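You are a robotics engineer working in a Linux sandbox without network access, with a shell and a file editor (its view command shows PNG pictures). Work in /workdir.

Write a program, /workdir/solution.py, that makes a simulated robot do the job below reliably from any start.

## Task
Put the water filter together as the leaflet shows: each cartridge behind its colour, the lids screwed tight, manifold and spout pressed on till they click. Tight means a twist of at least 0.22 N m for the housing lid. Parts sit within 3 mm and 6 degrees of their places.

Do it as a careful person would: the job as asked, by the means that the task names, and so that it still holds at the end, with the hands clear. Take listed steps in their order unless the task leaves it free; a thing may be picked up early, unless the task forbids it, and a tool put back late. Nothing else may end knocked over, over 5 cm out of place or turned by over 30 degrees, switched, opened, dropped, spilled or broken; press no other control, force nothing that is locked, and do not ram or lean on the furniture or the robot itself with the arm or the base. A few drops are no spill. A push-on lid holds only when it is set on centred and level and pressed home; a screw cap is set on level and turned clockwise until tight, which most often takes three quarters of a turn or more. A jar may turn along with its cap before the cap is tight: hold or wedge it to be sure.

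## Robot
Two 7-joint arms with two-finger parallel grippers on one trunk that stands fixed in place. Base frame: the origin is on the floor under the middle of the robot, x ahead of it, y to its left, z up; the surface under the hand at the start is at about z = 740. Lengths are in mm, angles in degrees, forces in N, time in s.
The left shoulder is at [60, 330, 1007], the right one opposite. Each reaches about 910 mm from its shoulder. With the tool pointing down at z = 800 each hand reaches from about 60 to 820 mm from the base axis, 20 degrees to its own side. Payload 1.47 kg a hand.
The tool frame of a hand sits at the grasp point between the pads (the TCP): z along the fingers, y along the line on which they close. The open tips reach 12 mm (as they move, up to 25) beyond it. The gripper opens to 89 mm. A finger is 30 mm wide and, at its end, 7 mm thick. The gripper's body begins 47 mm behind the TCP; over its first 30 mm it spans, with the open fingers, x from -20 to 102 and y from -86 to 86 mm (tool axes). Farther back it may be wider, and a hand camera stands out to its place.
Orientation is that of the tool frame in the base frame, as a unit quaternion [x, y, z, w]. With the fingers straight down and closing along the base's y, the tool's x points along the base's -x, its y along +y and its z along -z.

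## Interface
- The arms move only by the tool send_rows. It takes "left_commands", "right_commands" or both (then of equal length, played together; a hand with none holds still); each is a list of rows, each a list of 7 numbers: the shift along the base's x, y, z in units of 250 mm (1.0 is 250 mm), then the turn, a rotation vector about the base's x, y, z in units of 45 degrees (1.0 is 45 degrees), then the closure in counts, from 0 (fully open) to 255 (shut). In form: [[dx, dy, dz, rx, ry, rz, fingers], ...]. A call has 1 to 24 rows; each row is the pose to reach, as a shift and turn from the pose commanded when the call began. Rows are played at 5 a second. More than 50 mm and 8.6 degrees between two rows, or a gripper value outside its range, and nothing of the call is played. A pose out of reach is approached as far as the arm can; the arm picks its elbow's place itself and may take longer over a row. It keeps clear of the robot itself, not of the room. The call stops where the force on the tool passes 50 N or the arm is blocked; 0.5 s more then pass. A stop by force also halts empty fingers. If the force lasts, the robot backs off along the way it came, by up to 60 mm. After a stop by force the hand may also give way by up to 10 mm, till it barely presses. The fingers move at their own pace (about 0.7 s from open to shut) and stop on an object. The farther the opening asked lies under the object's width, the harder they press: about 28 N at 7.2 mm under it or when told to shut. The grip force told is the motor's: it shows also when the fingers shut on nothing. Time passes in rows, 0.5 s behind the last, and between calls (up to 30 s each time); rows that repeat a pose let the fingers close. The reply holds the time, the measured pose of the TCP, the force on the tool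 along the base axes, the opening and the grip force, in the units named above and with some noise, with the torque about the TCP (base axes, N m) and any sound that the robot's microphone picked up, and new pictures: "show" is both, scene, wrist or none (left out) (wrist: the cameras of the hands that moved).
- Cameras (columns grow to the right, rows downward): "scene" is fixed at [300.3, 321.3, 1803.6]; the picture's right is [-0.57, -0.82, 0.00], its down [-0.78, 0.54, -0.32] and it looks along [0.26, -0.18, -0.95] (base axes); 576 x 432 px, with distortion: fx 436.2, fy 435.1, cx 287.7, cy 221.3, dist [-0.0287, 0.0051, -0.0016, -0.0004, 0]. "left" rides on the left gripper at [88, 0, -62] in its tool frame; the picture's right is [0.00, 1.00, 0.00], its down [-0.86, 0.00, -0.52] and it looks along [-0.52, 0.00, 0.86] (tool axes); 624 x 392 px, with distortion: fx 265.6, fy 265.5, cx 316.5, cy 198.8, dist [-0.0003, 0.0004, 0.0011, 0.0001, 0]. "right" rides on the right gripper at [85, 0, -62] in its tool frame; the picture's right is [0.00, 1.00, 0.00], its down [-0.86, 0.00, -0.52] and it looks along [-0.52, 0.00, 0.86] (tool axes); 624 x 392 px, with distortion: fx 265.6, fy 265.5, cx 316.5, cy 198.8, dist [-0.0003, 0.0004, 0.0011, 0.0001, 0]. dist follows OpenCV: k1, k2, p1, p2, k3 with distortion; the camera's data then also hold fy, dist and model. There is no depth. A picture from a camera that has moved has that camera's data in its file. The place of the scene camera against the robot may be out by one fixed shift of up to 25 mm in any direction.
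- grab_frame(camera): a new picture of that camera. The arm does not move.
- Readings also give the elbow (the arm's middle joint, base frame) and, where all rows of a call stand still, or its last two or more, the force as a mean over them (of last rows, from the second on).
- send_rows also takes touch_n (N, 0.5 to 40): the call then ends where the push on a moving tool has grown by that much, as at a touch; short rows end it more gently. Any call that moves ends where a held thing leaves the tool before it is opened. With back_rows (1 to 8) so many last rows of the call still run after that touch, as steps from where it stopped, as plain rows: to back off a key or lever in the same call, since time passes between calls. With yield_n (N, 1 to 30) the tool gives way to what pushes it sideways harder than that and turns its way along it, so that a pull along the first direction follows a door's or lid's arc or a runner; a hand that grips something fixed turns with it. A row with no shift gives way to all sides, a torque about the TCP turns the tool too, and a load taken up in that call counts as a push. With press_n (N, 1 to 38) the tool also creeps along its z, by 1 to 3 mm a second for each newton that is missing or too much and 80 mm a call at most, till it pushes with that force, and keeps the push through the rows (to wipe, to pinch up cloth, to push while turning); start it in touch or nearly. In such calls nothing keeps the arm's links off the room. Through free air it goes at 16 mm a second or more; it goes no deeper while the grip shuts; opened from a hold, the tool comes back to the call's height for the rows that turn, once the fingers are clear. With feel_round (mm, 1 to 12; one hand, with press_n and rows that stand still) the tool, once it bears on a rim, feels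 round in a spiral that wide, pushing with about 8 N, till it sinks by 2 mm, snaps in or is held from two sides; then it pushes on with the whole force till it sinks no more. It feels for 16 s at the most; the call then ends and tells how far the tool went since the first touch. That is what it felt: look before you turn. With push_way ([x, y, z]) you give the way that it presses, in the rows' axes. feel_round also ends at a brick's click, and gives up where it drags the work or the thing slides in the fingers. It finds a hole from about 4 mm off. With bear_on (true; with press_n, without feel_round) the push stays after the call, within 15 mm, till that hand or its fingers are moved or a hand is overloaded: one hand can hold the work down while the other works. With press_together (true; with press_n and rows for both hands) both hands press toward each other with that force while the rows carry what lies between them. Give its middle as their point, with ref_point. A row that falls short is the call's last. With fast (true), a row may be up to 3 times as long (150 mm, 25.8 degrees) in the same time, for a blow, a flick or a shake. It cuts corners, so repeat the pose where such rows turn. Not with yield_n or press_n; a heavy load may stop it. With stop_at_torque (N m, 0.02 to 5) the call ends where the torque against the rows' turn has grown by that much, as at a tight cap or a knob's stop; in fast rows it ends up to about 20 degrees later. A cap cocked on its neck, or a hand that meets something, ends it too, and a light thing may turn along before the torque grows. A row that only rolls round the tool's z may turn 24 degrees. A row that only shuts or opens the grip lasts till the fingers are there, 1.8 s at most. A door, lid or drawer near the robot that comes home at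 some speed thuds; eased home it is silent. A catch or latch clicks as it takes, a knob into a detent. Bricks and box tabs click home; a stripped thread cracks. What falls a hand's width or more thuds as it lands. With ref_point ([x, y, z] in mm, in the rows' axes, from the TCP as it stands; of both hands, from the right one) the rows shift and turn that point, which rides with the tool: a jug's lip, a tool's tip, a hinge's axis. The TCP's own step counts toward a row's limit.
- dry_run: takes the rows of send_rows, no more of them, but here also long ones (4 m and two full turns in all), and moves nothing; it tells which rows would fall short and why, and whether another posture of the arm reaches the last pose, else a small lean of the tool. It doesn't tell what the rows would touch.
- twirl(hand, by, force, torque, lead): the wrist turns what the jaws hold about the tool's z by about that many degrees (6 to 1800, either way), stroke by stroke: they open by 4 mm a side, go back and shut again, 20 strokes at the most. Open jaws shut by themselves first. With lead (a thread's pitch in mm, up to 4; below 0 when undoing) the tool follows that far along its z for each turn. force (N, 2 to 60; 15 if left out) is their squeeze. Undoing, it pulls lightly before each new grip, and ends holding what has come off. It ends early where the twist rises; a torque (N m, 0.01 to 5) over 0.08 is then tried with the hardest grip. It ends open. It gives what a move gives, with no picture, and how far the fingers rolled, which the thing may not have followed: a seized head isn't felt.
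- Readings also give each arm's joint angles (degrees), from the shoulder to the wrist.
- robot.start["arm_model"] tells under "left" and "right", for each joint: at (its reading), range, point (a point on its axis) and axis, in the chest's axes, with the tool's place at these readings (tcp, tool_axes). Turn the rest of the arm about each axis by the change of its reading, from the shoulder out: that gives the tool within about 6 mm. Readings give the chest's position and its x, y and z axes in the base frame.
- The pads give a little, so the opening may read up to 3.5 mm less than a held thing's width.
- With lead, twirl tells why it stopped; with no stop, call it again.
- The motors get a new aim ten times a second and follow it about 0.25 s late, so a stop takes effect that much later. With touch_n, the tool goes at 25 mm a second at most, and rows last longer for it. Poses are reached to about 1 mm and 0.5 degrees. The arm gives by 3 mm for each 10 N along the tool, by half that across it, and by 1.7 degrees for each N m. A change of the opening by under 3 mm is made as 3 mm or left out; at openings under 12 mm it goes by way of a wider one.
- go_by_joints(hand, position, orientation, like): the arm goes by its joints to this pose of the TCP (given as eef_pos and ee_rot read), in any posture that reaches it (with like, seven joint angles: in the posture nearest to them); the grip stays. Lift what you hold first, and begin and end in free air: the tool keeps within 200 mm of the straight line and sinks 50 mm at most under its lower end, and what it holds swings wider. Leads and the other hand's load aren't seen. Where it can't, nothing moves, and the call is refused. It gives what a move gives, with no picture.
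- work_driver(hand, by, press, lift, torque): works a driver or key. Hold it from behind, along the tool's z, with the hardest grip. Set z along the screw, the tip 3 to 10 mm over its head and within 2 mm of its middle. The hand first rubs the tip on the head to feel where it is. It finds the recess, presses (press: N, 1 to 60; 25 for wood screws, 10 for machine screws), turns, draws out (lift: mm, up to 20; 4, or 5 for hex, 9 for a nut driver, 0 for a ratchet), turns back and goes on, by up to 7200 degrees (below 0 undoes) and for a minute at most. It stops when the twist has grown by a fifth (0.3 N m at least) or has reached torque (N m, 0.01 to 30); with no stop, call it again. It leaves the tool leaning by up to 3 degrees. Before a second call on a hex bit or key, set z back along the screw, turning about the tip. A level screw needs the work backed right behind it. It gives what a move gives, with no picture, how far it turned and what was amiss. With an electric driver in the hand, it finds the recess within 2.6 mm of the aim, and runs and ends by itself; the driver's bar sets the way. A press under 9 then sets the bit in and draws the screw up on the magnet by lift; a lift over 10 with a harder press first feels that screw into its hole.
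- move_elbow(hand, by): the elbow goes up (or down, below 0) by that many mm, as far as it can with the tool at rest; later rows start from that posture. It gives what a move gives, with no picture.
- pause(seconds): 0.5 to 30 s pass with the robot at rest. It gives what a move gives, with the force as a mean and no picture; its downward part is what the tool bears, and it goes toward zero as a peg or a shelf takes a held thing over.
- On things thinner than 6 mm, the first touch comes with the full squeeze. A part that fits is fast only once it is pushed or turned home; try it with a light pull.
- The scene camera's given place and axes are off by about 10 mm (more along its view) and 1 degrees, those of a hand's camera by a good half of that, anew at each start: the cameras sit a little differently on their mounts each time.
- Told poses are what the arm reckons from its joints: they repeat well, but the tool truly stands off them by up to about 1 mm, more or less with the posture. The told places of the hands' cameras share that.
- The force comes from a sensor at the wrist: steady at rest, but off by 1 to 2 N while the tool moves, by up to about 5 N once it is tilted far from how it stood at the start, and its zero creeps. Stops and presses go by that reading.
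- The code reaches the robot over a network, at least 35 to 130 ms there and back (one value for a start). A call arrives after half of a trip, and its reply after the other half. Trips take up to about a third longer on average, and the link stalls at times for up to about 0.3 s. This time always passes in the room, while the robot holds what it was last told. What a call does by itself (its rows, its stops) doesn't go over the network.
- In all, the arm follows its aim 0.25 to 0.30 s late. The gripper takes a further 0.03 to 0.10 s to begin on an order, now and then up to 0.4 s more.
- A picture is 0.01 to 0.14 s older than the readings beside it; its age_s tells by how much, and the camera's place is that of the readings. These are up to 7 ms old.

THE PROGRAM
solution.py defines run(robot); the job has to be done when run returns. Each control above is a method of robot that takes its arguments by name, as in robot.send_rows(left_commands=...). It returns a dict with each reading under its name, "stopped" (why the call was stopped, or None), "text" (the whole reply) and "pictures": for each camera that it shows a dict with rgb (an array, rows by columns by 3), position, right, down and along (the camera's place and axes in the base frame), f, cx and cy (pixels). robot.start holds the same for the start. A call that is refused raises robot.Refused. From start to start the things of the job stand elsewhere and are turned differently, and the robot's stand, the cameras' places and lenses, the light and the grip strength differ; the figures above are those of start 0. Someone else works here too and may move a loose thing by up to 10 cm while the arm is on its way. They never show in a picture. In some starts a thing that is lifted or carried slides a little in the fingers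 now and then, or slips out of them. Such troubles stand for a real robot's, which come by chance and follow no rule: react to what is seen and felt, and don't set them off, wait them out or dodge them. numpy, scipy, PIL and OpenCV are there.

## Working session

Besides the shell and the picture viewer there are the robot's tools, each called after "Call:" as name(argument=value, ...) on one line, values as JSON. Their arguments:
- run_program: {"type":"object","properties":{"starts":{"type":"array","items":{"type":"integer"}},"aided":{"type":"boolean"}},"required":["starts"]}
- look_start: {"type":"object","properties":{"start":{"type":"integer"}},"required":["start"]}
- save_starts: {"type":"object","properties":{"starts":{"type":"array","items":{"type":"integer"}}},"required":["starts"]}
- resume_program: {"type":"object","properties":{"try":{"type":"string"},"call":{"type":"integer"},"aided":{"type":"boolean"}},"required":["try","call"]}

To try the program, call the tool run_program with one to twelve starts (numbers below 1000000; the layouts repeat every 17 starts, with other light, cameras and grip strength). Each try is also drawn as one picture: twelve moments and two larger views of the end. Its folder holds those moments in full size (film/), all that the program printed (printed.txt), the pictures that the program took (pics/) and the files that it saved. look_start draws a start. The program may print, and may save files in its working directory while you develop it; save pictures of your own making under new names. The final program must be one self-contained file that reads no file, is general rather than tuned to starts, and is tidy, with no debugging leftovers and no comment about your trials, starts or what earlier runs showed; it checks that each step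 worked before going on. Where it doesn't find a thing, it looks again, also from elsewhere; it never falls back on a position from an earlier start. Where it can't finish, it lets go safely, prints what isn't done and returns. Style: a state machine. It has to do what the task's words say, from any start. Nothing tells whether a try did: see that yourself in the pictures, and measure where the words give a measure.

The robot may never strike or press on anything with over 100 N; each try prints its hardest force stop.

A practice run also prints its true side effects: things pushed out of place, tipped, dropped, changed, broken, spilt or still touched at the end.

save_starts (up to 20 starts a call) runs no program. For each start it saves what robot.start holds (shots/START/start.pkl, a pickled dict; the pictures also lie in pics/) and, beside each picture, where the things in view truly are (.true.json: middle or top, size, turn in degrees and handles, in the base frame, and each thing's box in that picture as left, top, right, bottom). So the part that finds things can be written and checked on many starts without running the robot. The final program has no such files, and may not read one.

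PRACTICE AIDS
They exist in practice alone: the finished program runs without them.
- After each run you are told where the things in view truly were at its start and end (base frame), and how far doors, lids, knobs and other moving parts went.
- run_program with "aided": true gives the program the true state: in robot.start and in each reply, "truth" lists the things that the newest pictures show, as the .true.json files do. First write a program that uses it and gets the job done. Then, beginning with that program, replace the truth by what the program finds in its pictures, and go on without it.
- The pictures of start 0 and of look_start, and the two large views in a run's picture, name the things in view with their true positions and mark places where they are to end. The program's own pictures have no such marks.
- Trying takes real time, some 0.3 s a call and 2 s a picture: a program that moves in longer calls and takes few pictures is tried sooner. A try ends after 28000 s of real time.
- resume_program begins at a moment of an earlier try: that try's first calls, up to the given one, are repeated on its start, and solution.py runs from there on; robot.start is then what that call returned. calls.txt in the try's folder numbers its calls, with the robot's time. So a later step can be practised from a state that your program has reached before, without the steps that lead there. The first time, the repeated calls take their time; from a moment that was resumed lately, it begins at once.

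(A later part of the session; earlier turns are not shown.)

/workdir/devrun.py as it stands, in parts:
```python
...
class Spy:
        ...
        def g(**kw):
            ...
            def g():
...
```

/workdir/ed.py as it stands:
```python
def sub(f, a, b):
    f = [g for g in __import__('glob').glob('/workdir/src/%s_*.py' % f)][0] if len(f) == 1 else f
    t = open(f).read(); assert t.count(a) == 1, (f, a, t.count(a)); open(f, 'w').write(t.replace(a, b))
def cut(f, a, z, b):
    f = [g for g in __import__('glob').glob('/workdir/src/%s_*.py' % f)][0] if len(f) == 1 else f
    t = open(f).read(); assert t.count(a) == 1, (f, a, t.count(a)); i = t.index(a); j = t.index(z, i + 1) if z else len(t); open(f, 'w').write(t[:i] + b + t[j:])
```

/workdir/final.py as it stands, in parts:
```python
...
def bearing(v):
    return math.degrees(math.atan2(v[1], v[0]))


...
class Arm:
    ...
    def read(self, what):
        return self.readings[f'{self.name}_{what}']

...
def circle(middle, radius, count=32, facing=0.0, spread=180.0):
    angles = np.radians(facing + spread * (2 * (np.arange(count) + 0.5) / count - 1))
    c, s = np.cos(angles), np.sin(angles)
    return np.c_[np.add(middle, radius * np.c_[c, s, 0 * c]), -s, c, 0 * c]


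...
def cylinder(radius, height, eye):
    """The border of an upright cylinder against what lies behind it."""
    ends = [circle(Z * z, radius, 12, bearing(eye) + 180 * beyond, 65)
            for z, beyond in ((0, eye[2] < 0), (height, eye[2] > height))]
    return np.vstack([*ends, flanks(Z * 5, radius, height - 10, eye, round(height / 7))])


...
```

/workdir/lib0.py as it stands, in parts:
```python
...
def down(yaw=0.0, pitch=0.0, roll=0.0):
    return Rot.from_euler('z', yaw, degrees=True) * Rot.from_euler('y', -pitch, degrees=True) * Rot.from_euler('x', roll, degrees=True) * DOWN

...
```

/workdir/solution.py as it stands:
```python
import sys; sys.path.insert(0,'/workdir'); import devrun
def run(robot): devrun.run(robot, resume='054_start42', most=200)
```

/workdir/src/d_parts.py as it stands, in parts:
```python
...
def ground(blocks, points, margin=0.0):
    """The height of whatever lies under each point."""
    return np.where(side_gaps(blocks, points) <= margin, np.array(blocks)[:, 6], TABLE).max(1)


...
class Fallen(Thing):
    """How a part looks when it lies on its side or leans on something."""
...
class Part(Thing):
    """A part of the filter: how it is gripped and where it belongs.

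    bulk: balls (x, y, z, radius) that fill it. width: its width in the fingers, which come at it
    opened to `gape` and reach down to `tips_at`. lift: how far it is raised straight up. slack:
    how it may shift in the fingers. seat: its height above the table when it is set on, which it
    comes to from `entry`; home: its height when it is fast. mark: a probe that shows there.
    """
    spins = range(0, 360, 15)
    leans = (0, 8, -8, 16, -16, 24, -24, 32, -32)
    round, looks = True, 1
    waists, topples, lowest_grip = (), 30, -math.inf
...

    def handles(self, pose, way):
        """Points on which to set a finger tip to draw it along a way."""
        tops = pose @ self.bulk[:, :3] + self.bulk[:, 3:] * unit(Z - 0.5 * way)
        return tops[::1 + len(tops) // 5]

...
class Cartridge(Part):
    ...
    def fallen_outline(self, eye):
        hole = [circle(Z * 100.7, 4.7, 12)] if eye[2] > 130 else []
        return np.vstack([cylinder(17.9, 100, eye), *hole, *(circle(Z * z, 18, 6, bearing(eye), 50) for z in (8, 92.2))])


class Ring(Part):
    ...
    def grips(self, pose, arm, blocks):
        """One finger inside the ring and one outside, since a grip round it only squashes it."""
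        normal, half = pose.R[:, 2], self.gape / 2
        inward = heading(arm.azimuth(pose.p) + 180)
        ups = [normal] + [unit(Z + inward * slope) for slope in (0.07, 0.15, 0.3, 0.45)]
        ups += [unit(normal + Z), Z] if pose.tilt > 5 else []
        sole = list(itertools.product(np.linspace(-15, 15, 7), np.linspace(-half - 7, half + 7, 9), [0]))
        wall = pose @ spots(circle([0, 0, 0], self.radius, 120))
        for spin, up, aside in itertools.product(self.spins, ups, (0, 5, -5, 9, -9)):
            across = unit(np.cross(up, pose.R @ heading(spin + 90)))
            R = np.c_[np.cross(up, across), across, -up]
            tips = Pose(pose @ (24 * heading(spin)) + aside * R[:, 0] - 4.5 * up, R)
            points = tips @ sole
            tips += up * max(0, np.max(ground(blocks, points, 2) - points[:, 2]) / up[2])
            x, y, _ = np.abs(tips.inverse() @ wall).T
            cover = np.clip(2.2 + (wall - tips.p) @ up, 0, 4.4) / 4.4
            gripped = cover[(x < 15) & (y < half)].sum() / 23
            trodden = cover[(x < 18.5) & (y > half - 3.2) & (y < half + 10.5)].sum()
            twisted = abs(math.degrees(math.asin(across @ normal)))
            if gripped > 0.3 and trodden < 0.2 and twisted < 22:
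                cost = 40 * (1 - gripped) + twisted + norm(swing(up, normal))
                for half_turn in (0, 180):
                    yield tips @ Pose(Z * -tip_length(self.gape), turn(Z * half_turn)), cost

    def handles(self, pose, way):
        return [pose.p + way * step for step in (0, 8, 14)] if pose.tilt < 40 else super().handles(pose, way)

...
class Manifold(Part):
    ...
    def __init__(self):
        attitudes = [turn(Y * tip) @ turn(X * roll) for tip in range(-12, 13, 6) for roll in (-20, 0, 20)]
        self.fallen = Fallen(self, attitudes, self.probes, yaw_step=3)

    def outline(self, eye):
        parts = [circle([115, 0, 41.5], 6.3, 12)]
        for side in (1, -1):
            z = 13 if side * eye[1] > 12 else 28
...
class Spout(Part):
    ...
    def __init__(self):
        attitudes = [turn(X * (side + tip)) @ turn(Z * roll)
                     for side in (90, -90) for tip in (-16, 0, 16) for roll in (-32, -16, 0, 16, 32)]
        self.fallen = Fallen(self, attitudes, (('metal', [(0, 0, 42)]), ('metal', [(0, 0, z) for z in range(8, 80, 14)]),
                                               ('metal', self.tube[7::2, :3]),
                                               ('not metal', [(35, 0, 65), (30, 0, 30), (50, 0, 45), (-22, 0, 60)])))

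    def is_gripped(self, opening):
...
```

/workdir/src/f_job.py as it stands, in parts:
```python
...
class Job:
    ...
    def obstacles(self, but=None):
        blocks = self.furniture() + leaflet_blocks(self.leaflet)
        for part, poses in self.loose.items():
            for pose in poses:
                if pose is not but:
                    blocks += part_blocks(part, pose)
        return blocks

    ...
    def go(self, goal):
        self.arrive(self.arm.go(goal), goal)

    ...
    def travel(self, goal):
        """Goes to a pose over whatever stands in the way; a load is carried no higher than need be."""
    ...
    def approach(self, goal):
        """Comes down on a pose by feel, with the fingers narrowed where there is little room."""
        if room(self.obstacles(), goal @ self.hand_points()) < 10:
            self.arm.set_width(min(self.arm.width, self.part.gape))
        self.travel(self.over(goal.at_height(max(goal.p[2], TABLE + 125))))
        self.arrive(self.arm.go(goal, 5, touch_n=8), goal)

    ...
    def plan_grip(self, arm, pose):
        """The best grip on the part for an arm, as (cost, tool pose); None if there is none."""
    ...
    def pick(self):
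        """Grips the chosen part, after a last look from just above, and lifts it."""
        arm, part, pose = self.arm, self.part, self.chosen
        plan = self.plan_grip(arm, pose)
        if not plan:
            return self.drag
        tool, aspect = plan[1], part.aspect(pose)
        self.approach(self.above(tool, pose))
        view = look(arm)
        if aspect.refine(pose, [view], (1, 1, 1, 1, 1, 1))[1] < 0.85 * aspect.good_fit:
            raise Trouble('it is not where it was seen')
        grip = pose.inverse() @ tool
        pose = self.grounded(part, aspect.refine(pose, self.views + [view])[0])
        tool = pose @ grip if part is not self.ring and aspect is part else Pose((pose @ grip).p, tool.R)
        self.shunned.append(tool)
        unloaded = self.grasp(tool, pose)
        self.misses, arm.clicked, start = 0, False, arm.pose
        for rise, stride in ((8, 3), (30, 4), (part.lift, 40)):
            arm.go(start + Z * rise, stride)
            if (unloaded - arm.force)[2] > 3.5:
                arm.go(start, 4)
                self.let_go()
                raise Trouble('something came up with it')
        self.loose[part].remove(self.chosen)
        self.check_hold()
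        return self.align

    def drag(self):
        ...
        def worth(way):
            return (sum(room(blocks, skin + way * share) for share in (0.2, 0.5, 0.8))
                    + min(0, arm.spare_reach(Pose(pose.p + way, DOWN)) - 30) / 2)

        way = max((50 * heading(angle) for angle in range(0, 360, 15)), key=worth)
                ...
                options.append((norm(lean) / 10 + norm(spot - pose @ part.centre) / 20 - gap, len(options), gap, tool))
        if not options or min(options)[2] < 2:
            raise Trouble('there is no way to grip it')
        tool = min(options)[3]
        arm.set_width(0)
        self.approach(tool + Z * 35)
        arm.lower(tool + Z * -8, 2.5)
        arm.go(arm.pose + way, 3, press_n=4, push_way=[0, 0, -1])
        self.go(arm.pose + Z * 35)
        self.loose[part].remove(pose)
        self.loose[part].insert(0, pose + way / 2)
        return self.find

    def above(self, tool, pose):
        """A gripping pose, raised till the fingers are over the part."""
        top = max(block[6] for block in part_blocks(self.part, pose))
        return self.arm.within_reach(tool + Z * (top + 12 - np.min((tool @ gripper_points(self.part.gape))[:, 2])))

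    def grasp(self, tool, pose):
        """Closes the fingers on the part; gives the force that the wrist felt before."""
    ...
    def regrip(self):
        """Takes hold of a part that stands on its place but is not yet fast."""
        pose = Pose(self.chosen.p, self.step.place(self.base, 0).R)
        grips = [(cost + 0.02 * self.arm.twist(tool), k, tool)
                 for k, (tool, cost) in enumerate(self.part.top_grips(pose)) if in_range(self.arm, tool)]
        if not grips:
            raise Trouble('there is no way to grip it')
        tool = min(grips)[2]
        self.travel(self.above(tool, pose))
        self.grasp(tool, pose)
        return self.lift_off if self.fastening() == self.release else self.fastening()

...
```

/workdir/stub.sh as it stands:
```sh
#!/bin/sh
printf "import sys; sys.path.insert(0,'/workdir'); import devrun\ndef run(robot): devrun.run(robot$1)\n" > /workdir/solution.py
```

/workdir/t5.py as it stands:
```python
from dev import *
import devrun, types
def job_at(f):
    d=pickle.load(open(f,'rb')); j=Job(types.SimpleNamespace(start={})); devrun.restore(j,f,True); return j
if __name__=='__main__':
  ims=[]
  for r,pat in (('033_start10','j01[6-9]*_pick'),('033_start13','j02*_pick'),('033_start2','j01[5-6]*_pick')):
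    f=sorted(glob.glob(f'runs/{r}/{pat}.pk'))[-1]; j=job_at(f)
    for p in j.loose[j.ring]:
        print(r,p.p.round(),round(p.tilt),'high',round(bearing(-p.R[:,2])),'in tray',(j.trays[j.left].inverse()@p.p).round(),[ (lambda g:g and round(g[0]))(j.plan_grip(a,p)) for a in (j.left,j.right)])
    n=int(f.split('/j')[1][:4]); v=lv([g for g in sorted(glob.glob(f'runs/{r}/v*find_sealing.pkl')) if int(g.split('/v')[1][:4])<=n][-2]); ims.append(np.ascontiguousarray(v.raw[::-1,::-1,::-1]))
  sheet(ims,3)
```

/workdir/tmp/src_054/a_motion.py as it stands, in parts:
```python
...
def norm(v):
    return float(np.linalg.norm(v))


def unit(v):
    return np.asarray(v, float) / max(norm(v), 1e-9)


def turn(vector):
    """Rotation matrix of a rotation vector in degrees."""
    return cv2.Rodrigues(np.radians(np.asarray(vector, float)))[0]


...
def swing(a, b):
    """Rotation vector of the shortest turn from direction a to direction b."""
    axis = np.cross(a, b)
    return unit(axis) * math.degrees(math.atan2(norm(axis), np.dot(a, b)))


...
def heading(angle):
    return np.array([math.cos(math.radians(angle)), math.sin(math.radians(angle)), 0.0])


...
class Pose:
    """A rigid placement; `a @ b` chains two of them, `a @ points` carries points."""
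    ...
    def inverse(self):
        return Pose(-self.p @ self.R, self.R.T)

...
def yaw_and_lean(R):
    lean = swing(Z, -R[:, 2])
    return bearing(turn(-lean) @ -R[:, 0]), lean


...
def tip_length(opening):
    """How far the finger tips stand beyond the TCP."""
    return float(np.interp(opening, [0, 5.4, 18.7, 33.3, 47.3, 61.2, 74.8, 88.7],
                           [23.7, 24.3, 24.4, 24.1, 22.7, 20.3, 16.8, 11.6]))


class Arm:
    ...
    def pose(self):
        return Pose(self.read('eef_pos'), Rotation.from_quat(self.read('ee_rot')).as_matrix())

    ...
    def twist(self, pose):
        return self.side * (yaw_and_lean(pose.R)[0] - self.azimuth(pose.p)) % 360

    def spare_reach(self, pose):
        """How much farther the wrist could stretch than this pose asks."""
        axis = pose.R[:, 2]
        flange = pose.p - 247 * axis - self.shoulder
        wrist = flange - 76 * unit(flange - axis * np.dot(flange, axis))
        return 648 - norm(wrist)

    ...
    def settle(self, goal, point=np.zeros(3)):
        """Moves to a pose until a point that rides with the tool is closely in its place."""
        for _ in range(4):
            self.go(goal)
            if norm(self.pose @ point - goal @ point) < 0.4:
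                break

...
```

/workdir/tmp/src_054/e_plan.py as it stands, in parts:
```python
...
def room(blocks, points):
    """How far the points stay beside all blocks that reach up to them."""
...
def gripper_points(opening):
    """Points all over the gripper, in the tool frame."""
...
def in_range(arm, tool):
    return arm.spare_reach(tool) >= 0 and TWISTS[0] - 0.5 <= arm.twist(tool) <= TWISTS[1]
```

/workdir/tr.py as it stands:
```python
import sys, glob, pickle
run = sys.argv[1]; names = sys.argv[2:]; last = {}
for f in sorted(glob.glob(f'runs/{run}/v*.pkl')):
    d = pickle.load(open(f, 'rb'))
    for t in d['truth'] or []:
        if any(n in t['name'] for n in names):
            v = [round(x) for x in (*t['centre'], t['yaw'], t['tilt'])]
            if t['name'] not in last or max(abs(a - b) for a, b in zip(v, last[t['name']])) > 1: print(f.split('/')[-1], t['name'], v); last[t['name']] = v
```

Call:
resume_program(try="054_start42", call=268, aided=true)

```text
start 42: the program ran to its end; ended at 738 s after 122 calls; force stops 0; side effects: none; picture: runs/055_start42/film.png
truly, at the start (base frame, mm): water filter base middle [631.0, 99.0, 817.0], turned -94.0 degrees; sediment cartridge middle [730.0, 445.0, 796.0], turned 35.0 degrees; sealing ring middle [845.0, 398.0, 751.0], turned 77.0 degrees; carbon cartridge middle [745.0, 327.0, 796.0], turned -90.0 degrees; sealing ring middle [829.0, 500.0, 754.0], turned -73.0 degrees; mineral cartridge middle [700.0, 640.0, 790.0], turned -36.0 degrees; sealing ring middle [717.0, 516.0, 754.0], turned 79.0 degrees; housing lid middle [588.0, -132.0, 772.0], turned -86.0 degrees; housing lid middle [594.0, -215.0, 772.0], turned -86.0 degrees; housing lid middle [599.0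, -297.0, 772.0], turned -86.0 degrees; pipe manifold middle [683.0, -209.0, 767.0], turned -86.0 degrees; swivel spout middle [758.0, -200.0, 795.0], turned -176.0 degrees; cartridge tray middle [685.0, 410.0, 748.0], turned -90.0 degrees; filter lid tray middle [668.0, -210.0, 758.0], turned -86.0 degrees
truly, at the end (base frame, mm): water filter base middle [631.0, 99.0, 817.0], turned -94.0 degrees; sediment cartridge middle [647.0, 204.0, 820.0], turned 10.0 degrees; sealing ring middle [907.0, 401.0, 742.0], turned 98.0 degrees; carbon cartridge middle [641.0, 118.0, 820.0], turned -102.0 degrees; sealing ring middle [641.0, 117.0, 837.0], turned 150.0 degrees; mineral cartridge middle [636.0, 34.0, 820.0], turned -91.0 degrees; sealing ring middle [647.0, 204.0, 837.0], turned 30.0 degrees; housing lid middle [588.0, -132.0, 772.0], turned -86.0 degrees; housing lid middle [594.0, -215.0, 772.0], turned -86.0 degrees; housing lid middle [599.0, -297.0, 772.0], turned -86.0 degrees; pipe manifold middle [683.0, -209.0, 767.0], turned -86.0 degrees; swivel spout middle [758.0, -200.0, 795.0], turned -176.0 degrees; cartridge tray middle [685.0, 410.0, 748.0], turned -90.0 degrees; water filter leaflet middle [970.0, 82.0, 873.0], turned -87.0 degrees
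```

```bash
cd /workdir && cut -c1-170 runs/055_start42/log.txt | head -70; python tr.py 055_start42 ring | awk '$4+0>=0' | grep -v ", 837" | uniq -f1 | head -20
```

```text
resume /workdir/runs/054_start42/j0268_find.pk 0.4181540550350542
#0 0s find [sealing ring on housing 3]
   left [941.3 437.3 742.5] err [0.3 0.3 0.5] tilt 0.0/0
#4 455s pick [sealing ring on housing 3]
#4 455s drag [sealing ring on housing 3]
       5 [770.7, 416.3, 835.3] [-0.3, -0.3, -0.4] 0.0 
       6 [921.4, 436.1, 864.7] [0.5, -0.2, -1.7] 0.0 
       7 [922.3, 435.7, 803.1] [0.5, -0.4, -1.4] 0.0 
       8 [922.7, 435.8, 765.4] [0.1, -0.1, -1.0] 0.0 stopped in row 22 (left hand): the force on the to
       9 [923.0, 435.9, 765.4] [0.1, -0.1, -0.8] 0.0 stopped in row 3 (left hand): the force on the too
       10 [875.6, 435.5, 766.2] [5.3, -0.3, 3.6] 0.0 
       11 [872.4, 436.2, 793.8] [0.6, 0.4, -0.9] 0.0 
#11 475s find [sealing ring on housing 3]
   left [909.6 450.3 742.5] err [-0.4  0.3  0.5] tilt 0.0/0
#16 486s pick [sealing ring on housing 3]
#16 486s drag [sealing ring on housing 3]
       17 [771.9, 419.0, 835.2] [0.0, -0.5, -0.4] 0.0 
       18 [907.0, 451.1, 865.5] [0.2, -0.6, -1.2] 0.0 
       19 [907.8, 451.7, 806.5] [0.5, -0.1, -1.1] 0.0 
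       20 [906.9, 451.1, 767.7] [0.0, -0.1, -0.3] 0.0 stopped in row 22 (left hand): the force on the to
       21 [907.2, 451.2, 767.7] [0.2, -0.3, -0.4] 0.0 stopped in row 3 (left hand): the force on the too
       22 [894.7, 405.9, 768.0] [0.7, 2.5, 3.9] 0.0 
       23 [891.9, 402.8, 794.3] [0.1, -0.8, -2.9] 0.0 
#23 506s find [sealing ring on housing 3]
   left [909.7 416.8 742.5] err [-0.3 -0.2  0.5] tilt 0.0/0
#27 514s pick [sealing ring on housing 3]
#27 514s drag [sealing ring on housing 3]
       28 [774.2, 410.8, 834.8] [-0.2, -0.3, -0.5] 0.0 
       29 [903.9, 426.2, 864.9] [0.4, -0.3, -1.4] 0.0 
       30 [904.1, 425.1, 804.5] [0.4, -0.3, -1.3] 0.0 
       31 [903.8, 426.6, 765.4] [0.1, -0.7, -0.5] 0.0 stopped in row 22 (left hand): the force on the to
       32 [904.2, 426.5, 765.4] [0.5, -0.1, -0.5] 0.0 stopped in row 3 (left hand): the force on the too
       33 [892.1, 381.3, 765.8] [1.0, 2.1, 2.7] 0.0 
       34 [890.9, 378.0, 793.7] [0.3, -0.3, -1.1] 0.0 
#34 534s find [sealing ring on housing 3]
   left [903.7 389.8 742.5] err [-0.3 -0.2  0.5] tilt 0.0/0
#38 544s pick [sealing ring on housing 3]
#38 544s drag [sealing ring on housing 3]
       39 [773.2, 383.3, 835.0] [0.0, -0.3, -0.5] 0.0 
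       40 [898.6, 398.8, 865.1] [0.6, -0.3, -1.5] 0.0 
       41 [898.1, 399.6, 803.7] [0.6, -0.3, -1.7] 0.0 
       42 [898.3, 398.7, 765.4] [0.9, -0.1, -0.7] 0.0 stopped in row 22 (left hand): the force on the to
       43 [898.3, 399.1, 765.4] [0.8, -0.2, -0.6] 0.0 stopped in row 3 (left hand): the force on the too
       44 [899.4, 444.9, 766.9] [-2.2, -5.2, 5.1] 0.0 
       45 [897.6, 448.9, 796.0] [-0.1, -1.1, -1.1] 0.0 
#45 563s find [sealing ring on housing 3]
   left [917.3 411.5 742.5] err [ 0.3 -0.5  0.5] tilt 0.0/0
#49 571s pick [sealing ring on housing 3]
#49 571s drag [sealing ring on housing 3]
       50 [774.2, 402.2, 835.1] [0.1, -0.1, -0.7] 0.0 
       51 [911.4, 420.3, 865.1] [0.7, -0.6, -1.3] 0.0 
       52 [911.7, 420.6, 804.8] [0.7, -0.3, -1.5] 0.0 
       53 [912.2, 419.6, 765.5] [0.8, -0.5, -0.7] 0.0 stopped in row 22 (left hand): the force on the to
       54 [911.7, 420.5, 765.5] [0.1, 0.0, -0.5] 0.0 stopped in row 3 (left hand): the force on the too
       55 [912.0, 420.7, 765.5] [0.5, -0.3, -1.1] 0.0 stopped in row 3 (left hand): the force on the too
       56 [888.8, 380.3, 765.5] [1.1, 2.6, 3.6] 0.0 
       57 [885.3, 377.0, 791.6] [0.4, 0.0, -2.9] 0.0 
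#57 592s find [sealing ring on housing 3]
   left [903.5 388.  742.5] err [-0.5  0.   0.5] tilt 0.0/0
#61 602s pick [sealing ring on housing 3]
#61 602s drag [sealing ring on housing 3]
       62 [775.4, 381.7, 835.4] [0.5, 0.1, -0.8] 0.0 
       63 [897.8, 397.4, 864.7] [0.6, 0.0, -1.3] 0.0 
       64 [897.9, 396.8, 805.0] [0.5, 0.1, -1.6] 0.0 
       65 [898.1, 396.9, 765.5] [0.6, 0.0, -1.1] 0.0 stopped in row 22 (left hand): the force on the to
       66 [898.2, 397.2, 765.4] [0.5, 0.0, -0.5] 0.0 stopped in row 3 (left hand): the force on the too
       67 [899.6, 443.2, 767.5] [-0.5, -4.6, 5.0] 0.0 
       68 [897.9, 447.1, 795.9] [0.6, -0.1, -1.5] 0.0 
#68 623s find [sealing ring on housing 3]
   left [917.5 410.6 742.5] err [ 0.5 -0.4  0.5] tilt 0.0/0
v0002_find_sealing.pkl sealing ring [941, 437, 742, -22, 0]
v0014_find_sealing.pkl sealing ring [910, 450, 742, 20, 0]
v0025_find_sealing.pkl sealing ring [910, 417, 742, 4, 0]
v0036_find_sealing.pkl sealing ring [904, 390, 742, -2, 0]
v0047_find_sealing.pkl sealing ring [917, 412, 742, 28, 0]
v0059_find_sealing.pkl sealing ring [904, 388, 742, 27, 0]
v0070_find_sealing.pkl sealing ring [917, 411, 742, 59, 0]
v0081_find_sealing.pkl sealing ring [903, 389, 742, 60, 0]
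v0092_find_sealing.pkl sealing ring [916, 413, 742, 89, 0]
```

```bash
cd /workdir && cat > t17.py <<'E'
from t5 import *
j=job_at('runs/055_start42/j0038_pick.pk'); p=j.chosen
print(p.p, j.trays[j.left].p)
for x in range(845,915,5):
    q=Pose([x,390,742.5]); j.loose[j.ring]=[q]; t=time.time(); g=j.plan_grip(j.left,q)
    print(x, round(j.left.spare_reach(Pose(q.p,DOWN))), round(j.left.spare_reach(Pose(q.p+Z*25,DOWN))), g and (round(g[0]), yaw_and_lean(g[1].R)[1].round(), g[1].p.round()), round(time.time()-t,2))
E
python t17.py
```

```text
[903.7 389.8 742.5] [686.1 409.4 740. ]
845 -64 -63 None 0.13
850 -68 -68 None 0.11
855 -73 -73 None 0.11
860 -78 -78 None 0.11
865 -83 -83 None 0.11
870 -88 -88 None 0.12
875 -93 -93 None 0.11
880 -98 -98 None 0.12
885 -103 -103 None 0.12
890 -108 -108 None 0.12
895 -113 -113 None 0.12
900 -118 -118 None 0.11
905 -123 -123 None 0.11
910 -128 -128 None 0.12
```

```bash
cd /workdir && cat > e.py <<'E'
from ed import *
f='src/f_job.py'; d='src/d_parts.py'
sub(d,"(0.07, 0.15, 0.3, 0.45)]","(0.07, 0.15, 0.3, 0.45, 0.65, 0.9, 1.2)]")
sub(d,"if gripped > 0.3 and","if gripped > 0.13 and")
sub(f,"""            return (sum(room(blocks, skin + way * share) for share in (0.2, 0.5, 0.8))
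                    + min(0, arm.spare_reach(Pose(pose.p + way, DOWN)) - 30) / 2)
""","""            spare = arm.spare_reach(Pose(pose.p + way, DOWN))
            return (sum(room(blocks, skin + way * share) for share in (0.2, 0.5, 0.8))
                    + min(0, spare - 30) / 2 + 3 * min(0, spare + 90))
""")
E
python e.py; sed -i 's/range(845,915,5)/range(790,960,8)/' t17.py; python t17.py
```

```text
[903.7 389.8 742.5] [686.1 409.4 740. ]
790 -9 -9 None 0.18
798 -17 -16 None 0.17
806 -25 -24 None 0.16
814 -33 -32 None 0.15
822 -41 -40 None 0.16
830 -49 -48 None 0.17
838 -57 -56 (58, array([  1., -17.,   0.]), array([840., 365., 768.])) 0.17
846 -65 -64 (55, array([  1., -17.,   0.]), array([844., 365., 768.])) 0.18
854 -72 -72 (55, array([  1., -17.,   0.]), array([846., 365., 768.])) 0.18
862 -80 -80 (62, array([  2., -24.,   0.]), array([850., 365., 769.])) 0.18
870 -88 -88 (64, array([  2., -24.,   0.]), array([858., 365., 769.])) 0.18
878 -96 -96 (65, array([  2., -24.,   0.]), array([866., 365., 769.])) 0.17
886 -104 -104 (70, array([  2., -24.,   0.]), array([874., 365., 769.])) 0.17
894 -112 -112 None 0.18
902 -120 -120 None 0.17
910 -128 -128 None 0.17
918 -136 -136 None 0.17
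926 -144 -144 None 0.17
934 -152 -152 None 0.17
942 -160 -160 None 0.18
950 -168 -168 None 0.17
958 -176 -176 None 0.17
```

```bash
cd /workdir && cat > t18.py <<'E'
from t5 import *
import src.d_parts as D, inspect
j=job_at('runs/055_start42/j0038_pick.pk'); p=j.chosen
q=Pose([910,390,742.5]); j.loose[j.ring]=[q]; arm=j.left
src=inspect.getsource(Ring.grips).replace('gripped > 0.13','gripped > 0.02').replace(', cost\n',', (cost,gripped,aside,spin)\n')
import textwrap; ns=dict(vars(D)); exec(textwrap.dedent(src),ns)
blocks=np.array(j.obstacles(but=q))
for tool,c in ns['grips'](j.ring,q,arm,blocks):
    l=norm(yaw_and_lean(tool.R)[1])
    if l>25 and in_range(arm,tool): print(round(l), np.round(c,2), round(arm.twist(tool)), round(arm.spare_reach(tool)), room(blocks,tool@gripper_points(21)), (tool@gripper_points(21))[:,2].min().round(1))
E
python t18.py | head -50
```

```text
42 [82.1  0.1  5.  90. ] 173 24 50.0 740.0
42 [82.1  0.1  9.  90. ] 173 19 49.107535987041615 740.0
50 [92.3  0.1  9.  90. ] 172 34 50.0 740.0
33 [ 78.    0.1   5.  105. ] 191 7 50.0 740.0
33 [ 78.2   0.1   9.  105. ] 191 2 50.0 740.0
33 [ 70.6   0.1  -5.  270. ] 177 3 1.6430428697199773 740.0
42 [ 82.1   0.1  -5.  270. ] 176 27 5.6120330978839945 740.0
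42 [ 81.8   0.1  -9.  270. ] 176 22 5.318396945492424 740.0
50 [ 92.2   0.1  -5.  270. ] 175 43 11.819942793641154 740.0
50 [ 92.1   0.1  -9.  270. ] 175 37 8.089906751591904 740.0
```

```bash
cd /workdir && sed -i 's/if gripped > 0.13 and/if gripped > 0.08 and/; s/ups, (0, 5, -5, 9, -9))/ups, (0, 5, -5, 10, -10))/' src/d_parts.py; python t17.py; ./stub.sh ", resume='054_start42', most=70"
```

```text
[903.7 389.8 742.5] [686.1 409.4 740. ]
790 -9 -9 None 0.15
798 -17 -16 None 0.14
806 -25 -24 None 0.14
814 -33 -32 None 0.14
822 -41 -40 None 0.14
830 -49 -48 None 0.16
838 -57 -56 (56, array([  1., -17.,   0.]), array([841., 365., 768.])) 0.16
846 -65 -64 (55, array([  1., -17.,   0.]), array([844., 365., 768.])) 0.16
854 -72 -72 (55, array([  1., -17.,   0.]), array([846., 365., 768.])) 0.16
862 -80 -80 (62, array([  2., -24.,   0.]), array([850., 365., 769.])) 0.16
870 -88 -88 (64, array([  2., -24.,   0.]), array([858., 365., 769.])) 0.16
878 -96 -96 (65, array([  2., -24.,   0.]), array([866., 365., 769.])) 0.16
886 -104 -104 (70, array([  2., -24.,   0.]), array([874., 365., 769.])) 0.16
894 -112 -112 (76, array([  2., -33.,   0.]), array([883., 413., 769.])) 0.16
902 -120 -120 (78, array([  2., -33.,   0.]), array([891., 413., 769.])) 0.16
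910 -128 -128 (86, array([  3., -42.,   0.]), array([893., 412., 769.])) 0.16
918 -136 -136 (87, array([  3., -42.,   0.]), array([901., 412., 769.])) 0.16
926 -144 -144 (89, array([  3., -42.,   0.]), array([909., 412., 769.])) 0.15
934 -152 -152 (90, array([  3., -42.,   0.]), array([917., 412., 769.])) 0.15
942 -160 -160 None 0.15
950 -168 -168 None 0.15
958 -176 -176 None 0.15
```

Call:
resume_program(try="054_start42", call=268, aided=true)

```text
start 42: the program ran to its end; ended at 605 s after 79 calls; force stops 0; side effects: none; picture: runs/056_start42/film.png
truly, at the start (base frame, mm): water filter base middle [631.0, 99.0, 817.0], turned -94.0 degrees; sediment cartridge middle [730.0, 445.0, 796.0], turned 35.0 degrees; sealing ring middle [845.0, 398.0, 751.0], turned 77.0 degrees; carbon cartridge middle [745.0, 327.0, 796.0], turned -90.0 degrees; sealing ring middle [829.0, 500.0, 754.0], turned -73.0 degrees; mineral cartridge middle [700.0, 640.0, 790.0], turned -36.0 degrees; sealing ring middle [717.0, 516.0, 754.0], turned 79.0 degrees; housing lid middle [588.0, -132.0, 772.0], turned -86.0 degrees; housing lid middle [594.0, -215.0, 772.0], turned -86.0 degrees; housing lid middle [599.0, -297.0, 772.0], turned -86.0 degrees; pipe manifold middle [683.0, -209.0, 767.0], turned -86.0 degrees; swivel spout middle [758.0, -200.0, 795.0], turned -176.0 degrees; cartridge tray middle [685.0, 410.0, 748.0], turned -90.0 degrees; filter lid tray middle [668.0, -210.0, 758.0], turned -86.0 degrees
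truly, at the end (base frame, mm): water filter base middle [631.0, 99.0, 817.0], turned -94.0 degrees; sediment cartridge middle [647.0, 204.0, 820.0], turned 10.0 degrees; sealing ring middle [746.0, 410.0, 748.0], turned 62.0 degrees; carbon cartridge middle [641.0, 118.0, 820.0], turned -102.0 degrees; sealing ring middle [641.0, 117.0, 837.0], turned 150.0 degrees; mineral cartridge middle [636.0, 34.0, 820.0], turned -91.0 degrees; sealing ring middle [647.0, 204.0, 837.0], turned 30.0 degrees; housing lid middle [588.0, -132.0, 772.0], turned -86.0 degrees; housing lid middle [594.0, -215.0, 772.0], turned -86.0 degrees; housing lid middle [599.0, -297.0, 772.0], turned -86.0 degrees; pipe manifold middle [683.0, -209.0, 767.0], turned -86.0 degrees; swivel spout middle [758.0, -200.0, 795.0], turned -176.0 degrees
```

```bash
cd /workdir && cut -c1-190 runs/056_start42/log.txt | head -70; python tr.py 056_start42 ring | grep -v ", 837" | uniq -f1 | head -20
```

```text
resume /workdir/runs/054_start42/j0268_find.pk 0.4181540550350542
#0 0s find [sealing ring on housing 3]
   left [941.6 437.4 742.5] err [0.6 0.4 0.5] tilt 0.0/0
#4 455s pick [sealing ring on housing 3]
#4 455s drag [sealing ring on housing 3]
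       5 [770.0, 415.8, 835.3] [-0.1, -0.4, -0.7] 0.0 
       6 [922.1, 435.7, 863.4] [0.4, -0.9, -2.0] 0.0 
       7 [922.6, 436.7, 804.7] [0.3, -0.3, -1.1] 0.0 
       8 [923.1, 436.0, 765.3] [0.3, -0.3, -1.0] 0.0 stopped in row 22 (left hand): the force on the to
       9 [922.3, 436.3, 765.3] [0.9, -0.2, -0.3] 0.0 stopped in row 3 (left hand): the force on the too
       10 [922.7, 436.4, 765.4] [0.5, -0.6, -1.1] 0.0 stopped in row 3 (left hand): the force on the too
       11 [876.0, 435.0, 766.3] [5.9, -0.5, 4.1] 0.0 
       12 [871.5, 436.0, 790.1] [-0.5, 0.2, -3.8] 0.0 
   TROUBLE the arm did not get through left [871.5 436.  790.1] 0.0
   > sealing ring on housing 3: the arm did not get through
#12 476s recover [sealing ring on housing 3]
#14 480s find [sealing ring on housing 3]
   left [918.6 424.9 742.5] err [-0.4 -1.1  0.5] tilt 0.0/0
#18 489s pick [sealing ring on housing 3]
#18 489s drag [sealing ring on housing 3]
       19 [773.0, 417.2, 835.6] [-0.2, -0.4, -0.5] 0.0 
       20 [908.6, 423.4, 864.6] [0.3, -0.2, -1.4] 0.0 
       21 [909.0, 424.3, 800.4] [0.3, -0.7, -1.3] 0.0 
       22 [908.5, 424.0, 761.0] [0.6, -0.5, -0.8] 0.0 stopped in row 22 (left hand): the force on the to
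       23 [909.3, 424.4, 761.2] [0.2, -0.6, -0.6] 0.0 stopped in row 2 (left hand): the force on the too
       24 [908.8, 424.0, 761.1] [0.6, -0.4, -0.2] 0.0 stopped in row 3 (left hand): the force on the too
       25 [862.6, 411.5, 761.0] [3.0, 0.8, 3.6] 0.0 
       26 [859.0, 410.8, 786.4] [-0.1, 0.0, -3.0] 0.0 
#26 512s find [sealing ring on housing 3]
   left [879.2 407.8 742.5] err [ 0.2 -0.2  0.5] tilt 0.0/0
#31 526s pick [sealing ring on housing 3]
   tool [866.7 382.3 769.1] lean [  2.3 -24.1   0. ] twist 176 opening 4.0 held [ -0.9 -23.5  30.3]
#48 552s align [sealing ring on housing 3]
   hold [ -0.8 -23.2  30.8] d [0.  0.3 0.5] [-1.2  0.2 -0. ] before err [16.7 -3.   0.6] tilt 0.1/1 after err [17.  -3.2  0.1] tilt 1.1/1 0.02
#49 552s put_down [sealing ring on housing 3]
#54 562s find [sealing ring on housing 3]
   left [747.9 397.4 748.5] err [-0.1 -0.6  0.5] tilt 0.0/0
#58 570s pick [sealing ring on housing 3]
   tool [730.9 414.5 770.4] lean [ 0. -0.  0.] twist 38 opening 9.2 held [  0.3 -23.5  22.3]
#73 593s finish [sealing ring on housing 3]
#73 593s put_down [sealing ring on housing 3]
   > Not done: sealing ring on housing 3, lid on housing 1, lid on housing 2, lid on housing 3, manifold, spout
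v0002_find_sealing.pkl sealing ring [941, 437, 742, -22, 0]
v0016_find_sealing.pkl sealing ring [919, 426, 742, 79, 0]
v0029_find_sealing.pkl sealing ring [879, 408, 742, 59, 0]
v0049_align_sealing.pkl sealing ring [862, 410, 772, 96, 1]
v0056_find_sealing.pkl sealing ring [748, 398, 748, 12, 0]
```

```bash
cd /workdir && cat > e.py <<'E'
from ed import *
f='src/f_job.py'; d='src/d_parts.py'
sub(f,"        self.go(arm.pose + Z * 35)\n        self.loose[part].remove(pose)","        arm.settle(arm.pose + Z * 35)\n        self.loose[part].remove(pose)")
cut(d,"        for spin, up, aside in itertools.product(self.spins, ups","    def handles(self, pose, way):\n        return [pose","""        for spin, up, aside in itertools.product(self.spins, ups, (0, 5, -5, 10, -10)):
            along = pose.R @ heading(spin + 90)
            across = unit(np.cross(up, along))
            twisted = abs(math.degrees(math.asin(across @ normal)))
            if twisted > 22:
                continue
            R = np.c_[np.cross(up, across), across, -up]
            tips = Pose(pose @ (24 * heading(spin)) + aside * R[:, 0] - 4.5 * up, R)
            points = tips @ sole
            tips += up * max(0, np.max(ground(blocks, points, 2) - points[:, 2]) / up[2])
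            x, y, _ = np.abs(tips.inverse() @ wall).T
            cover = np.clip(2.2 + (wall - tips.p) @ up, 0, 4.4) / 4.4
            gripped = cover * ((x < 15) & (y < half)) / 23
            trodden = cover[(x < 18.5) & (y > half - 3.2) & (y < half + 10.5)].sum()
            if gripped.sum() > 0.08 and trodden < 0.2:
                off_middle = abs(np.average((wall - pose.p) @ along, weights=gripped))
                cost = 40 * (1 - gripped.sum()) + twisted + norm(swing(up, normal)) + 0.3 * off_middle
                for half_turn in (0, 180):
                    yield tips @ Pose(Z * -tip_length(self.gape), turn(Z * half_turn)), cost

""")
E
python e.py; python t17.py;  head -3 runs/055_start42/calls.txt; tail -2 runs/055_start42/calls.txt; ./stub.sh ", resume='055_start42', most=45"
```

```text
[903.7 389.8 742.5] [686.1 409.4 740. ]
790 -9 -9 None 0.11
798 -17 -16 None 0.1
806 -25 -24 None 0.11
814 -33 -32 None 0.11
822 -41 -40 None 0.11
830 -49 -48 None 0.14
838 -57 -56 (56, array([  1., -17.,   0.]), array([841., 365., 768.])) 0.14
846 -65 -64 (56, array([  1., -17.,   0.]), array([849., 365., 768.])) 0.13
854 -72 -72 (58, array([  1., -17.,   0.]), array([846., 365., 768.])) 0.13
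862 -80 -80 (66, array([  2., -24.,   0.]), array([861., 365., 769.])) 0.13
870 -88 -88 (67, array([  2., -24.,   0.]), array([858., 365., 769.])) 0.12
878 -96 -96 (69, array([  2., -24.,   0.]), array([866., 365., 769.])) 0.13
886 -104 -104 (74, array([  2., -24.,   0.]), array([874., 365., 769.])) 0.12
894 -112 -112 (79, array([  2., -33.,   0.]), array([883., 413., 769.])) 0.13
902 -120 -120 (80, array([  2., -33.,   0.]), array([891., 413., 769.])) 0.12
910 -128 -128 (88, array([  3., -42.,   0.]), array([899., 412., 769.])) 0.12
918 -136 -136 (90, array([  3., -42.,   0.]), array([907., 412., 769.])) 0.13
926 -144 -144 (92, array([  3., -42.,   0.]), array([915., 412., 769.])) 0.13
934 -152 -152 (94, array([  3., -42.,   0.]), array([917., 412., 769.])) 0.12
942 -160 -160 None 0.12
950 -168 -168 None 0.12
958 -176 -176 None 0.12
1 5.0 s send_rows
2 8.6 s send_rows
3 10.4 s send_rows
389 736.8 s send_rows
390 737.7 s send_rows
```

Call:
resume_program(try="055_start42", call=291, aided=true)

```text
start 42: the program ran to its end; ended at 611 s after 59 calls; force stops 0; side effects: none; picture: runs/057_start42/film.png
truly, at the start (base frame, mm): water filter base middle [631.0, 99.0, 817.0], turned -94.0 degrees; sediment cartridge middle [730.0, 445.0, 796.0], turned 35.0 degrees; sealing ring middle [845.0, 398.0, 751.0], turned 77.0 degrees; carbon cartridge middle [745.0, 327.0, 796.0], turned -90.0 degrees; sealing ring middle [829.0, 500.0, 754.0], turned -73.0 degrees; mineral cartridge middle [700.0, 640.0, 790.0], turned -36.0 degrees; sealing ring middle [717.0, 516.0, 754.0], turned 79.0 degrees; housing lid middle [588.0, -132.0, 772.0], turned -86.0 degrees; housing lid middle [594.0, -215.0, 772.0], turned -86.0 degrees; housing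 lid middle [599.0, -297.0, 772.0], turned -86.0 degrees; pipe manifold middle [683.0, -209.0, 767.0], turned -86.0 degrees; swivel spout middle [758.0, -200.0, 795.0], turned -176.0 degrees; cartridge tray middle [685.0, 410.0, 748.0], turned -90.0 degrees; filter lid tray middle [668.0, -210.0, 758.0], turned -86.0 degrees
truly, at the end (base frame, mm): water filter base middle [631.0, 99.0, 817.0], turned -94.0 degrees; sediment cartridge middle [647.0, 204.0, 820.0], turned 10.0 degrees; sealing ring middle [747.0, 350.0, 748.0], turned -5.0 degrees; carbon cartridge middle [641.0, 118.0, 820.0], turned -102.0 degrees; sealing ring middle [641.0, 117.0, 837.0], turned 150.0 degrees; mineral cartridge middle [636.0, 34.0, 820.0], turned -91.0 degrees; sealing ring middle [647.0, 204.0, 837.0], turned 30.0 degrees; housing lid middle [588.0, -132.0, 772.0], turned -86.0 degrees; housing lid middle [594.0, -215.0, 772.0], turned -86.0 degrees; housing lid middle [599.0, -297.0, 772.0], turned -86.0 degrees; pipe manifold middle [683.0, -209.0, 767.0], turned -86.0 degrees; swivel spout middle [758.0, -200.0, 795.0], turned -176.0 degrees
```

```bash
cd /workdir && cut -c1-190 runs/057_start42/log.txt | head -70; python tr.py 057_start42 ring | grep -v ", 837" | uniq -f1 | head -20
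```

```text
resume /workdir/runs/055_start42/j0023_find.pk 0.36502815398729105
#0 0s find [sealing ring on housing 3]
   left [909.8 416.9 742.5] err [-0.2 -0.1  0.5] tilt 0.0/0
#4 516s pick [sealing ring on housing 3]
   tool [897.5 390.6 769.7] lean [  3.4 -32.9   0. ] twist 175 opening 4.0 held [ -6.  -23.5  30.5]
#24 547s align [sealing ring on housing 3]
   hold [-18.1 -27.8  32. ] d [-12.1  -4.3   1.5] [13.2 -6.1  1.2] before err [ 7.6 -3.5 -1.2] tilt 0.1/1 after err [-1.7  1.3 -8.7] tilt 13.1/1 0.59
#25 548s put_down [sealing ring on housing 3]
#30 559s find [sealing ring on housing 3]
   left [744.8 378.5 748.5] err [-0.2 -1.5  0.5] tilt 0.0/0
#36 571s pick [sealing ring on housing 3]
   tool [756.7 357.8 770.4] lean [ 0. -0.  0.] twist 28 opening 8.8 held [-0.1 23.5 22.1]
#53 596s finish [sealing ring on housing 3]
#53 596s put_down [sealing ring on housing 3]
   > Not done: sealing ring on housing 3, lid on housing 1, lid on housing 2, lid on housing 3, manifold, spout
v0002_find_sealing.pkl sealing ring [910, 417, 742, 4, 0]
v0025_align_sealing.pkl sealing ring [901, 420, 774, 22, 1]
v0034_find_sealing.pkl sealing ring [745, 380, 748, -67, 0]
```

```bash
cd /workdir && ./stub.sh ", resume='054_start3[04]', most=45"
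```

```text
(no output)
```

Call:
resume_program(try="054_start30", call=176, aided=true)

```text
start 30: the program ran to its end; ended at 399 s after 65 calls; force stops 0; side effects: none; picture: runs/058_start30/film.png
truly, at the start (base frame, mm): water filter base middle [591.0, 56.0, 817.0], turned -87.0 degrees; sediment cartridge middle [679.0, 361.0, 796.0], turned -93.0 degrees; sealing ring middle [606.0, 533.0, 742.0], turned -12.0 degrees; carbon cartridge middle [695.0, 277.0, 796.0], turned -90.0 degrees; sealing ring middle [804.0, 370.0, 742.0], turned 51.0 degrees; mineral cartridge middle [691.0, 471.0, 796.0], turned -98.0 degrees; sealing ring middle [712.0, 52.0, 742.0], turned 103.0 degrees; housing lid middle [533.0, -184.0, 772.0], turned -84.0 degrees; housing lid middle [542.0, -266.0, 772.0], turned -84.0 degrees; housing lid middle [550.0, -349.0, 772.0], turned -84.0 degrees; pipe manifold middle [631.0, -257.0, 767.0], turned -84.0 degrees; swivel spout middle [705.0, -246.0, 795.0], turned -174.0 degrees; filter lid tray middle [616.0, -259.0, 758.0], turned -84.0 degrees; cartridge tray middle [635.0, 360.0, 748.0], turned -90.0 degrees
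truly, at the end (base frame, mm): water filter base middle [591.0, 56.0, 817.0], turned -87.0 degrees; sediment cartridge middle [596.0, 160.0, 820.0], turned -117.0 degrees; sealing ring middle [596.0, 160.0, 837.0], turned -59.0 degrees; carbon cartridge middle [598.0, 75.0, 820.0], turned -120.0 degrees; sealing ring middle [696.0, 390.0, 748.0], turned -49.0 degrees; mineral cartridge middle [603.0, -9.0, 820.0], turned -128.0 degrees; sealing ring middle [599.0, 75.0, 837.0], turned -5.0 degrees; housing lid middle [533.0, -184.0, 772.0], turned -84.0 degrees; housing lid middle [542.0, -266.0, 772.0], turned -84.0 degrees; housing lid middle [550.0, -349.0, 772.0], turned -84.0 degrees; pipe manifold middle [631.0, -257.0, 767.0], turned -84.0 degrees; swivel spout middle [705.0, -246.0, 795.0], turned -174.0 degrees
```

Call:
resume_program(try="054_start34", call=386, aided=true)

```text
start 34: the program ran to its end; ended at 949 s after 48 calls; force stops 0; side effects: none; picture: runs/059_start34/film.png
truly, at the start (base frame, mm): water filter base middle [575.0, 155.0, 817.0], turned -92.0 degrees; sediment cartridge middle [714.0, 459.0, 796.0], turned 179.0 degrees; sealing ring middle [535.0, 516.0, 753.0], turned -47.0 degrees; carbon cartridge middle [695.0, 377.0, 796.0], turned -90.0 degrees; sealing ring middle [491.0, 352.0, 754.0], turned 102.0 degrees; mineral cartridge middle [698.0, 625.0, 790.0], turned -11.0 degrees; sealing ring middle [600.0, 359.0, 753.0], turned -48.0 degrees; housing lid middle [560.0, -77.0, 772.0], turned -90.0 degrees; housing lid middle [560.0, -160.0, 772.0], turned -90.0 degrees; housing lid middle [560.0, -243.0, 772.0], turned -90.0 degrees; pipe manifold middle [650.0, -160.0, 767.0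], turned -90.0 degrees; swivel spout middle [725.0, -156.0, 795.0], turned -180.0 degrees; cartridge tray middle [635.0, 460.0, 748.0], turned -90.0 degrees; filter lid tray middle [635.0, -160.0, 758.0], turned -90.0 degrees
truly, at the end (base frame, mm): water filter base middle [573.0, 155.0, 817.0], turned -92.0 degrees; sediment cartridge middle [586.0, 260.0, 820.0], turned 158.0 degrees; sealing ring middle [584.0, 174.0, 837.0], turned -112.0 degrees; carbon cartridge middle [583.0, 175.0, 820.0], turned -122.0 degrees; sealing ring middle [586.0, 260.0, 837.0], turned -49.0 degrees; mineral cartridge middle [579.0, 89.0, 820.0], turned -62.0 degrees; sealing ring middle [579.0, 90.0, 837.0], turned 50.0 degrees; housing lid middle [586.0, 259.0, 866.0], turned 85.0 degrees; housing lid middle [583.0, 175.0, 866.0], turned 47.0 degrees; housing lid middle [580.0, 90.0, 866.0], turned 111.0 degrees; pipe manifold middle [582.0, 145.0, 902.0], turned -92.0 degrees; swivel spout middle [725.0, -156.0, 795.0], turned -180.0 degrees; cartridge tray middle [635.0, 460.0, 748.0], turned -90.0 degrees
```

```bash
cd /workdir && cut -c1-190 runs/058_start30/log.txt runs/059_start34/log.txt | head -70
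```

```text
resume /workdir/runs/054_start30/j0176_find.pk 0.3968118785069233
#0 0s find [sealing ring on housing 2]
   left [712.3  51.6 742.5] err [ 0.3 -0.4  0.5] tilt 0.0/0
#4 304s pick [sealing ring on housing 2]
   tool [691.3  39.4 764.4] lean [ 0. -0.  0.] twist 145 opening 9.0 held [  0.3 -23.5  23.3]
#24 330s align [sealing ring on housing 2]
   hold [ -0.7 -22.9  22.6] d [-1.1  0.6 -0.7] [ 1.1 -1.1 -1. ] before err [ 0.8 -0.8  0.1] tilt 0.1/0 after err [-0.3 -0.2  0.8] tilt 1.5/0 0.83
   hold [ -0.8 -23.   22.5] d [-0.  -0.1 -0. ] [-0.4  0.  -0. ] before err [ 0.8 -0.3  0.6] tilt 0.2/1 after err [ 0.9 -0.5  0.6] tilt 0.3/1 0.76
#32 342s set_on [sealing ring on housing 2]
   foot [-0.1  0.1  0.4]
#36 347s check [sealing ring on housing 2]
   q 0.7 off [ 0.6 -0.8  0.5] err [-0.1  0.2  1. ] tilt 0.3/0 high 333
#40 352s find [sealing ring on housing 3]
   left [804.1 369.9 742.5] err [ 0.1 -0.1  0.5] tilt 0.0/0
#44 361s pick [sealing ring on housing 3]
   tool [796.4 392.6 765.6] lean [ 0.2 -4.   0. ] twist 190 opening 9.4 held [ 0.1 23.5 24.5]
#59 384s finish [sealing ring on housing 3]
#59 384s put_down [sealing ring on housing 3]
   > Not done: sealing ring on housing 3, lid on housing 1, lid on housing 2, lid on housing 3, manifold, spout
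resume /workdir/runs/054_start34/j0386_find.pk 0.32360679774995493
#0 0s find [manifold]
   right [ 649.4 -161.2  746. ] err [-0.6 -1.2  0. ] tilt 0.0/0
#4 879s pick [manifold]
   tool [ 649.1 -163.6  777.1] lean [ 8.  -0.1  0. ] twist 106 opening 23.9 held [-1.5  0.  31.5]
#18 900s align [manifold]
   hold [-1.5  0.  31.5] d [0. 0. 0.] [0. 0. 0.] before err [ 0.1 -1.   0.6] tilt 0.2/0 after err [ 0.1 -1.   0.6] tilt 0.2/0 0.69
#26 914s set_on [manifold]
   foot [ 0.2  0.2 -0.3]
#28 918s press [manifold]
   #36 heard snap ([0.4, 0.2, 0.3], [0.0, 0.4, 21.1])
#39 930s check [manifold]
   q 0.67 off [ 1.2 -0.5  1. ] err [ 0.2 -1.9  1. ] tilt 1.0/0 high 114
#43 936s find [spout]
   right [ 723.9 -190.6  746. ] err [-0.6 -1.1 -0. ] tilt 0.6/1
#47 946s finish [spout]
   > Not done: spout
```

```bash
cd /workdir && cat > e.py <<'E'
from ed import *
f='src/f_job.py'; d='src/d_parts.py'
sub(f,"""        self.travel(self.above(tool, pose))
        self.grasp(tool, pose)""","""        self.approach(self.above(tool, pose))
        self.grasp(tool, pose)""")
sub(d,"twisted = abs(math.degrees(math.asin(across @ normal)))","twisted = abs(90 - norm(swing(across, normal)))")
cut(d,"    bulk: balls (x, y, z, radius)",'    """\n    spins',"""    bulk: balls (x, y, z, radius) that fill it. round: whether any turn about its axis will do.
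    looks: how many close pictures it takes to place it.
    Gripping. width: its width in the fingers, which come at it opened to `gape`, at one of the
    `spins` and `leans`, with `clearance` from its neighbours, and reach down to `tips_at`. waists:
    the heights at which it is gripped when it lies. lift: how far it is raised straight up.
    Carrying. slack: how it may shift in the fingers. lowest_grip: a hold below this height won't
    do to set it on. topples: the tilt from which it falls over when it is put down.
    Placing. lookout: from where, off its place, that place is measured. seat: its height above the
    table when it is set on, to within `drop`, which it comes to from `entry`. home: its height
    when it is fast. mark: a probe that shows there.
""")
sub(d,"""        return np.vstack([cylinder(17.9, 100, eye), *hole, *(circle(Z * z, 18, 6, bearing(eye), 50) for z in (8, 92.2))])""",
"""        seams = [circle(Z * z, 18, 6, bearing(eye), 50) for z in (8, 92.2)]
        return np.vstack([cylinder(17.9, 100, eye), *hole, *seams])""")
sub(d,"""        self.fallen = Fallen(self, attitudes, (('metal', [(0, 0, 42)]), ('metal', [(0, 0, z) for z in range(8, 80, 14)]),
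                                               ('metal', self.tube[7::2, :3]),
                                               ('not metal', [(35, 0, 65), (30, 0, 30), (50, 0, 45), (-22, 0, 60)])))
""","""        self.fallen = Fallen(self, attitudes,
                             (('metal', [(0, 0, 42)]), ('metal', [(0, 0, z) for z in range(8, 80, 14)]),
                              ('metal', self.tube[7::2, :3]),
                              ('not metal', [(35, 0, 65), (30, 0, 30), (50, 0, 45), (-22, 0, 60)])))
""")
E
python e.py; python build.py; awk 'length>120{print FILENAME": "FNR": "length}' final.py; cat build.py; python - <<'E'
import ast,re,collections
t=open('/workdir/final.py').read(); tree=ast.parse(t)
words=collections.Counter(re.findall(r'[A-Za-z_]\w*',t))
for n in ast.walk(tree):
    if isinstance(n,(ast.FunctionDef,ast.ClassDef)) and words[n.name]<2: print('unused',n.name)
    if isinstance(n,ast.Name) and isinstance(n.ctx,ast.Store) and words[n.id]<2: print('unused',n.id)
    if isinstance(n,ast.Attribute) and isinstance(n.ctx,ast.Store) and words[n.attr]<2: print('unused',n.attr)
    if isinstance(n,ast.FunctionDef):
        st={m.id for m in ast.walk(n) if isinstance(m,ast.Name) and isinstance(m.ctx,ast.Store)}; ld={m.id for m in ast.walk(n) if isinstance(m,ast.Name) and isinstance(m.ctx,ast.Load)}
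        for x in st-ld-{'_'}: print('local',n.name,x)
E
```

```text
import glob
out = []
for f in sorted(glob.glob('src/[a-z]_*.py')):
    t = ''.join(l for l in open(f) if not l.rstrip().endswith('# dev')).strip('\n')
    out.append(t)
open('final.py', 'w').write('\n\n\n'.join(out) + '\n')
unused __matmul__
unused __add__
unused __str__
```

```bash
cd /workdir && rm -rf tmp/src_060 && cp -r src tmp/src_060 && ./stub.sh ", verbose=('drag',)" && df -h . | tail -1
```

```text
/dev/vda        252G   12G   70G  15% /
```

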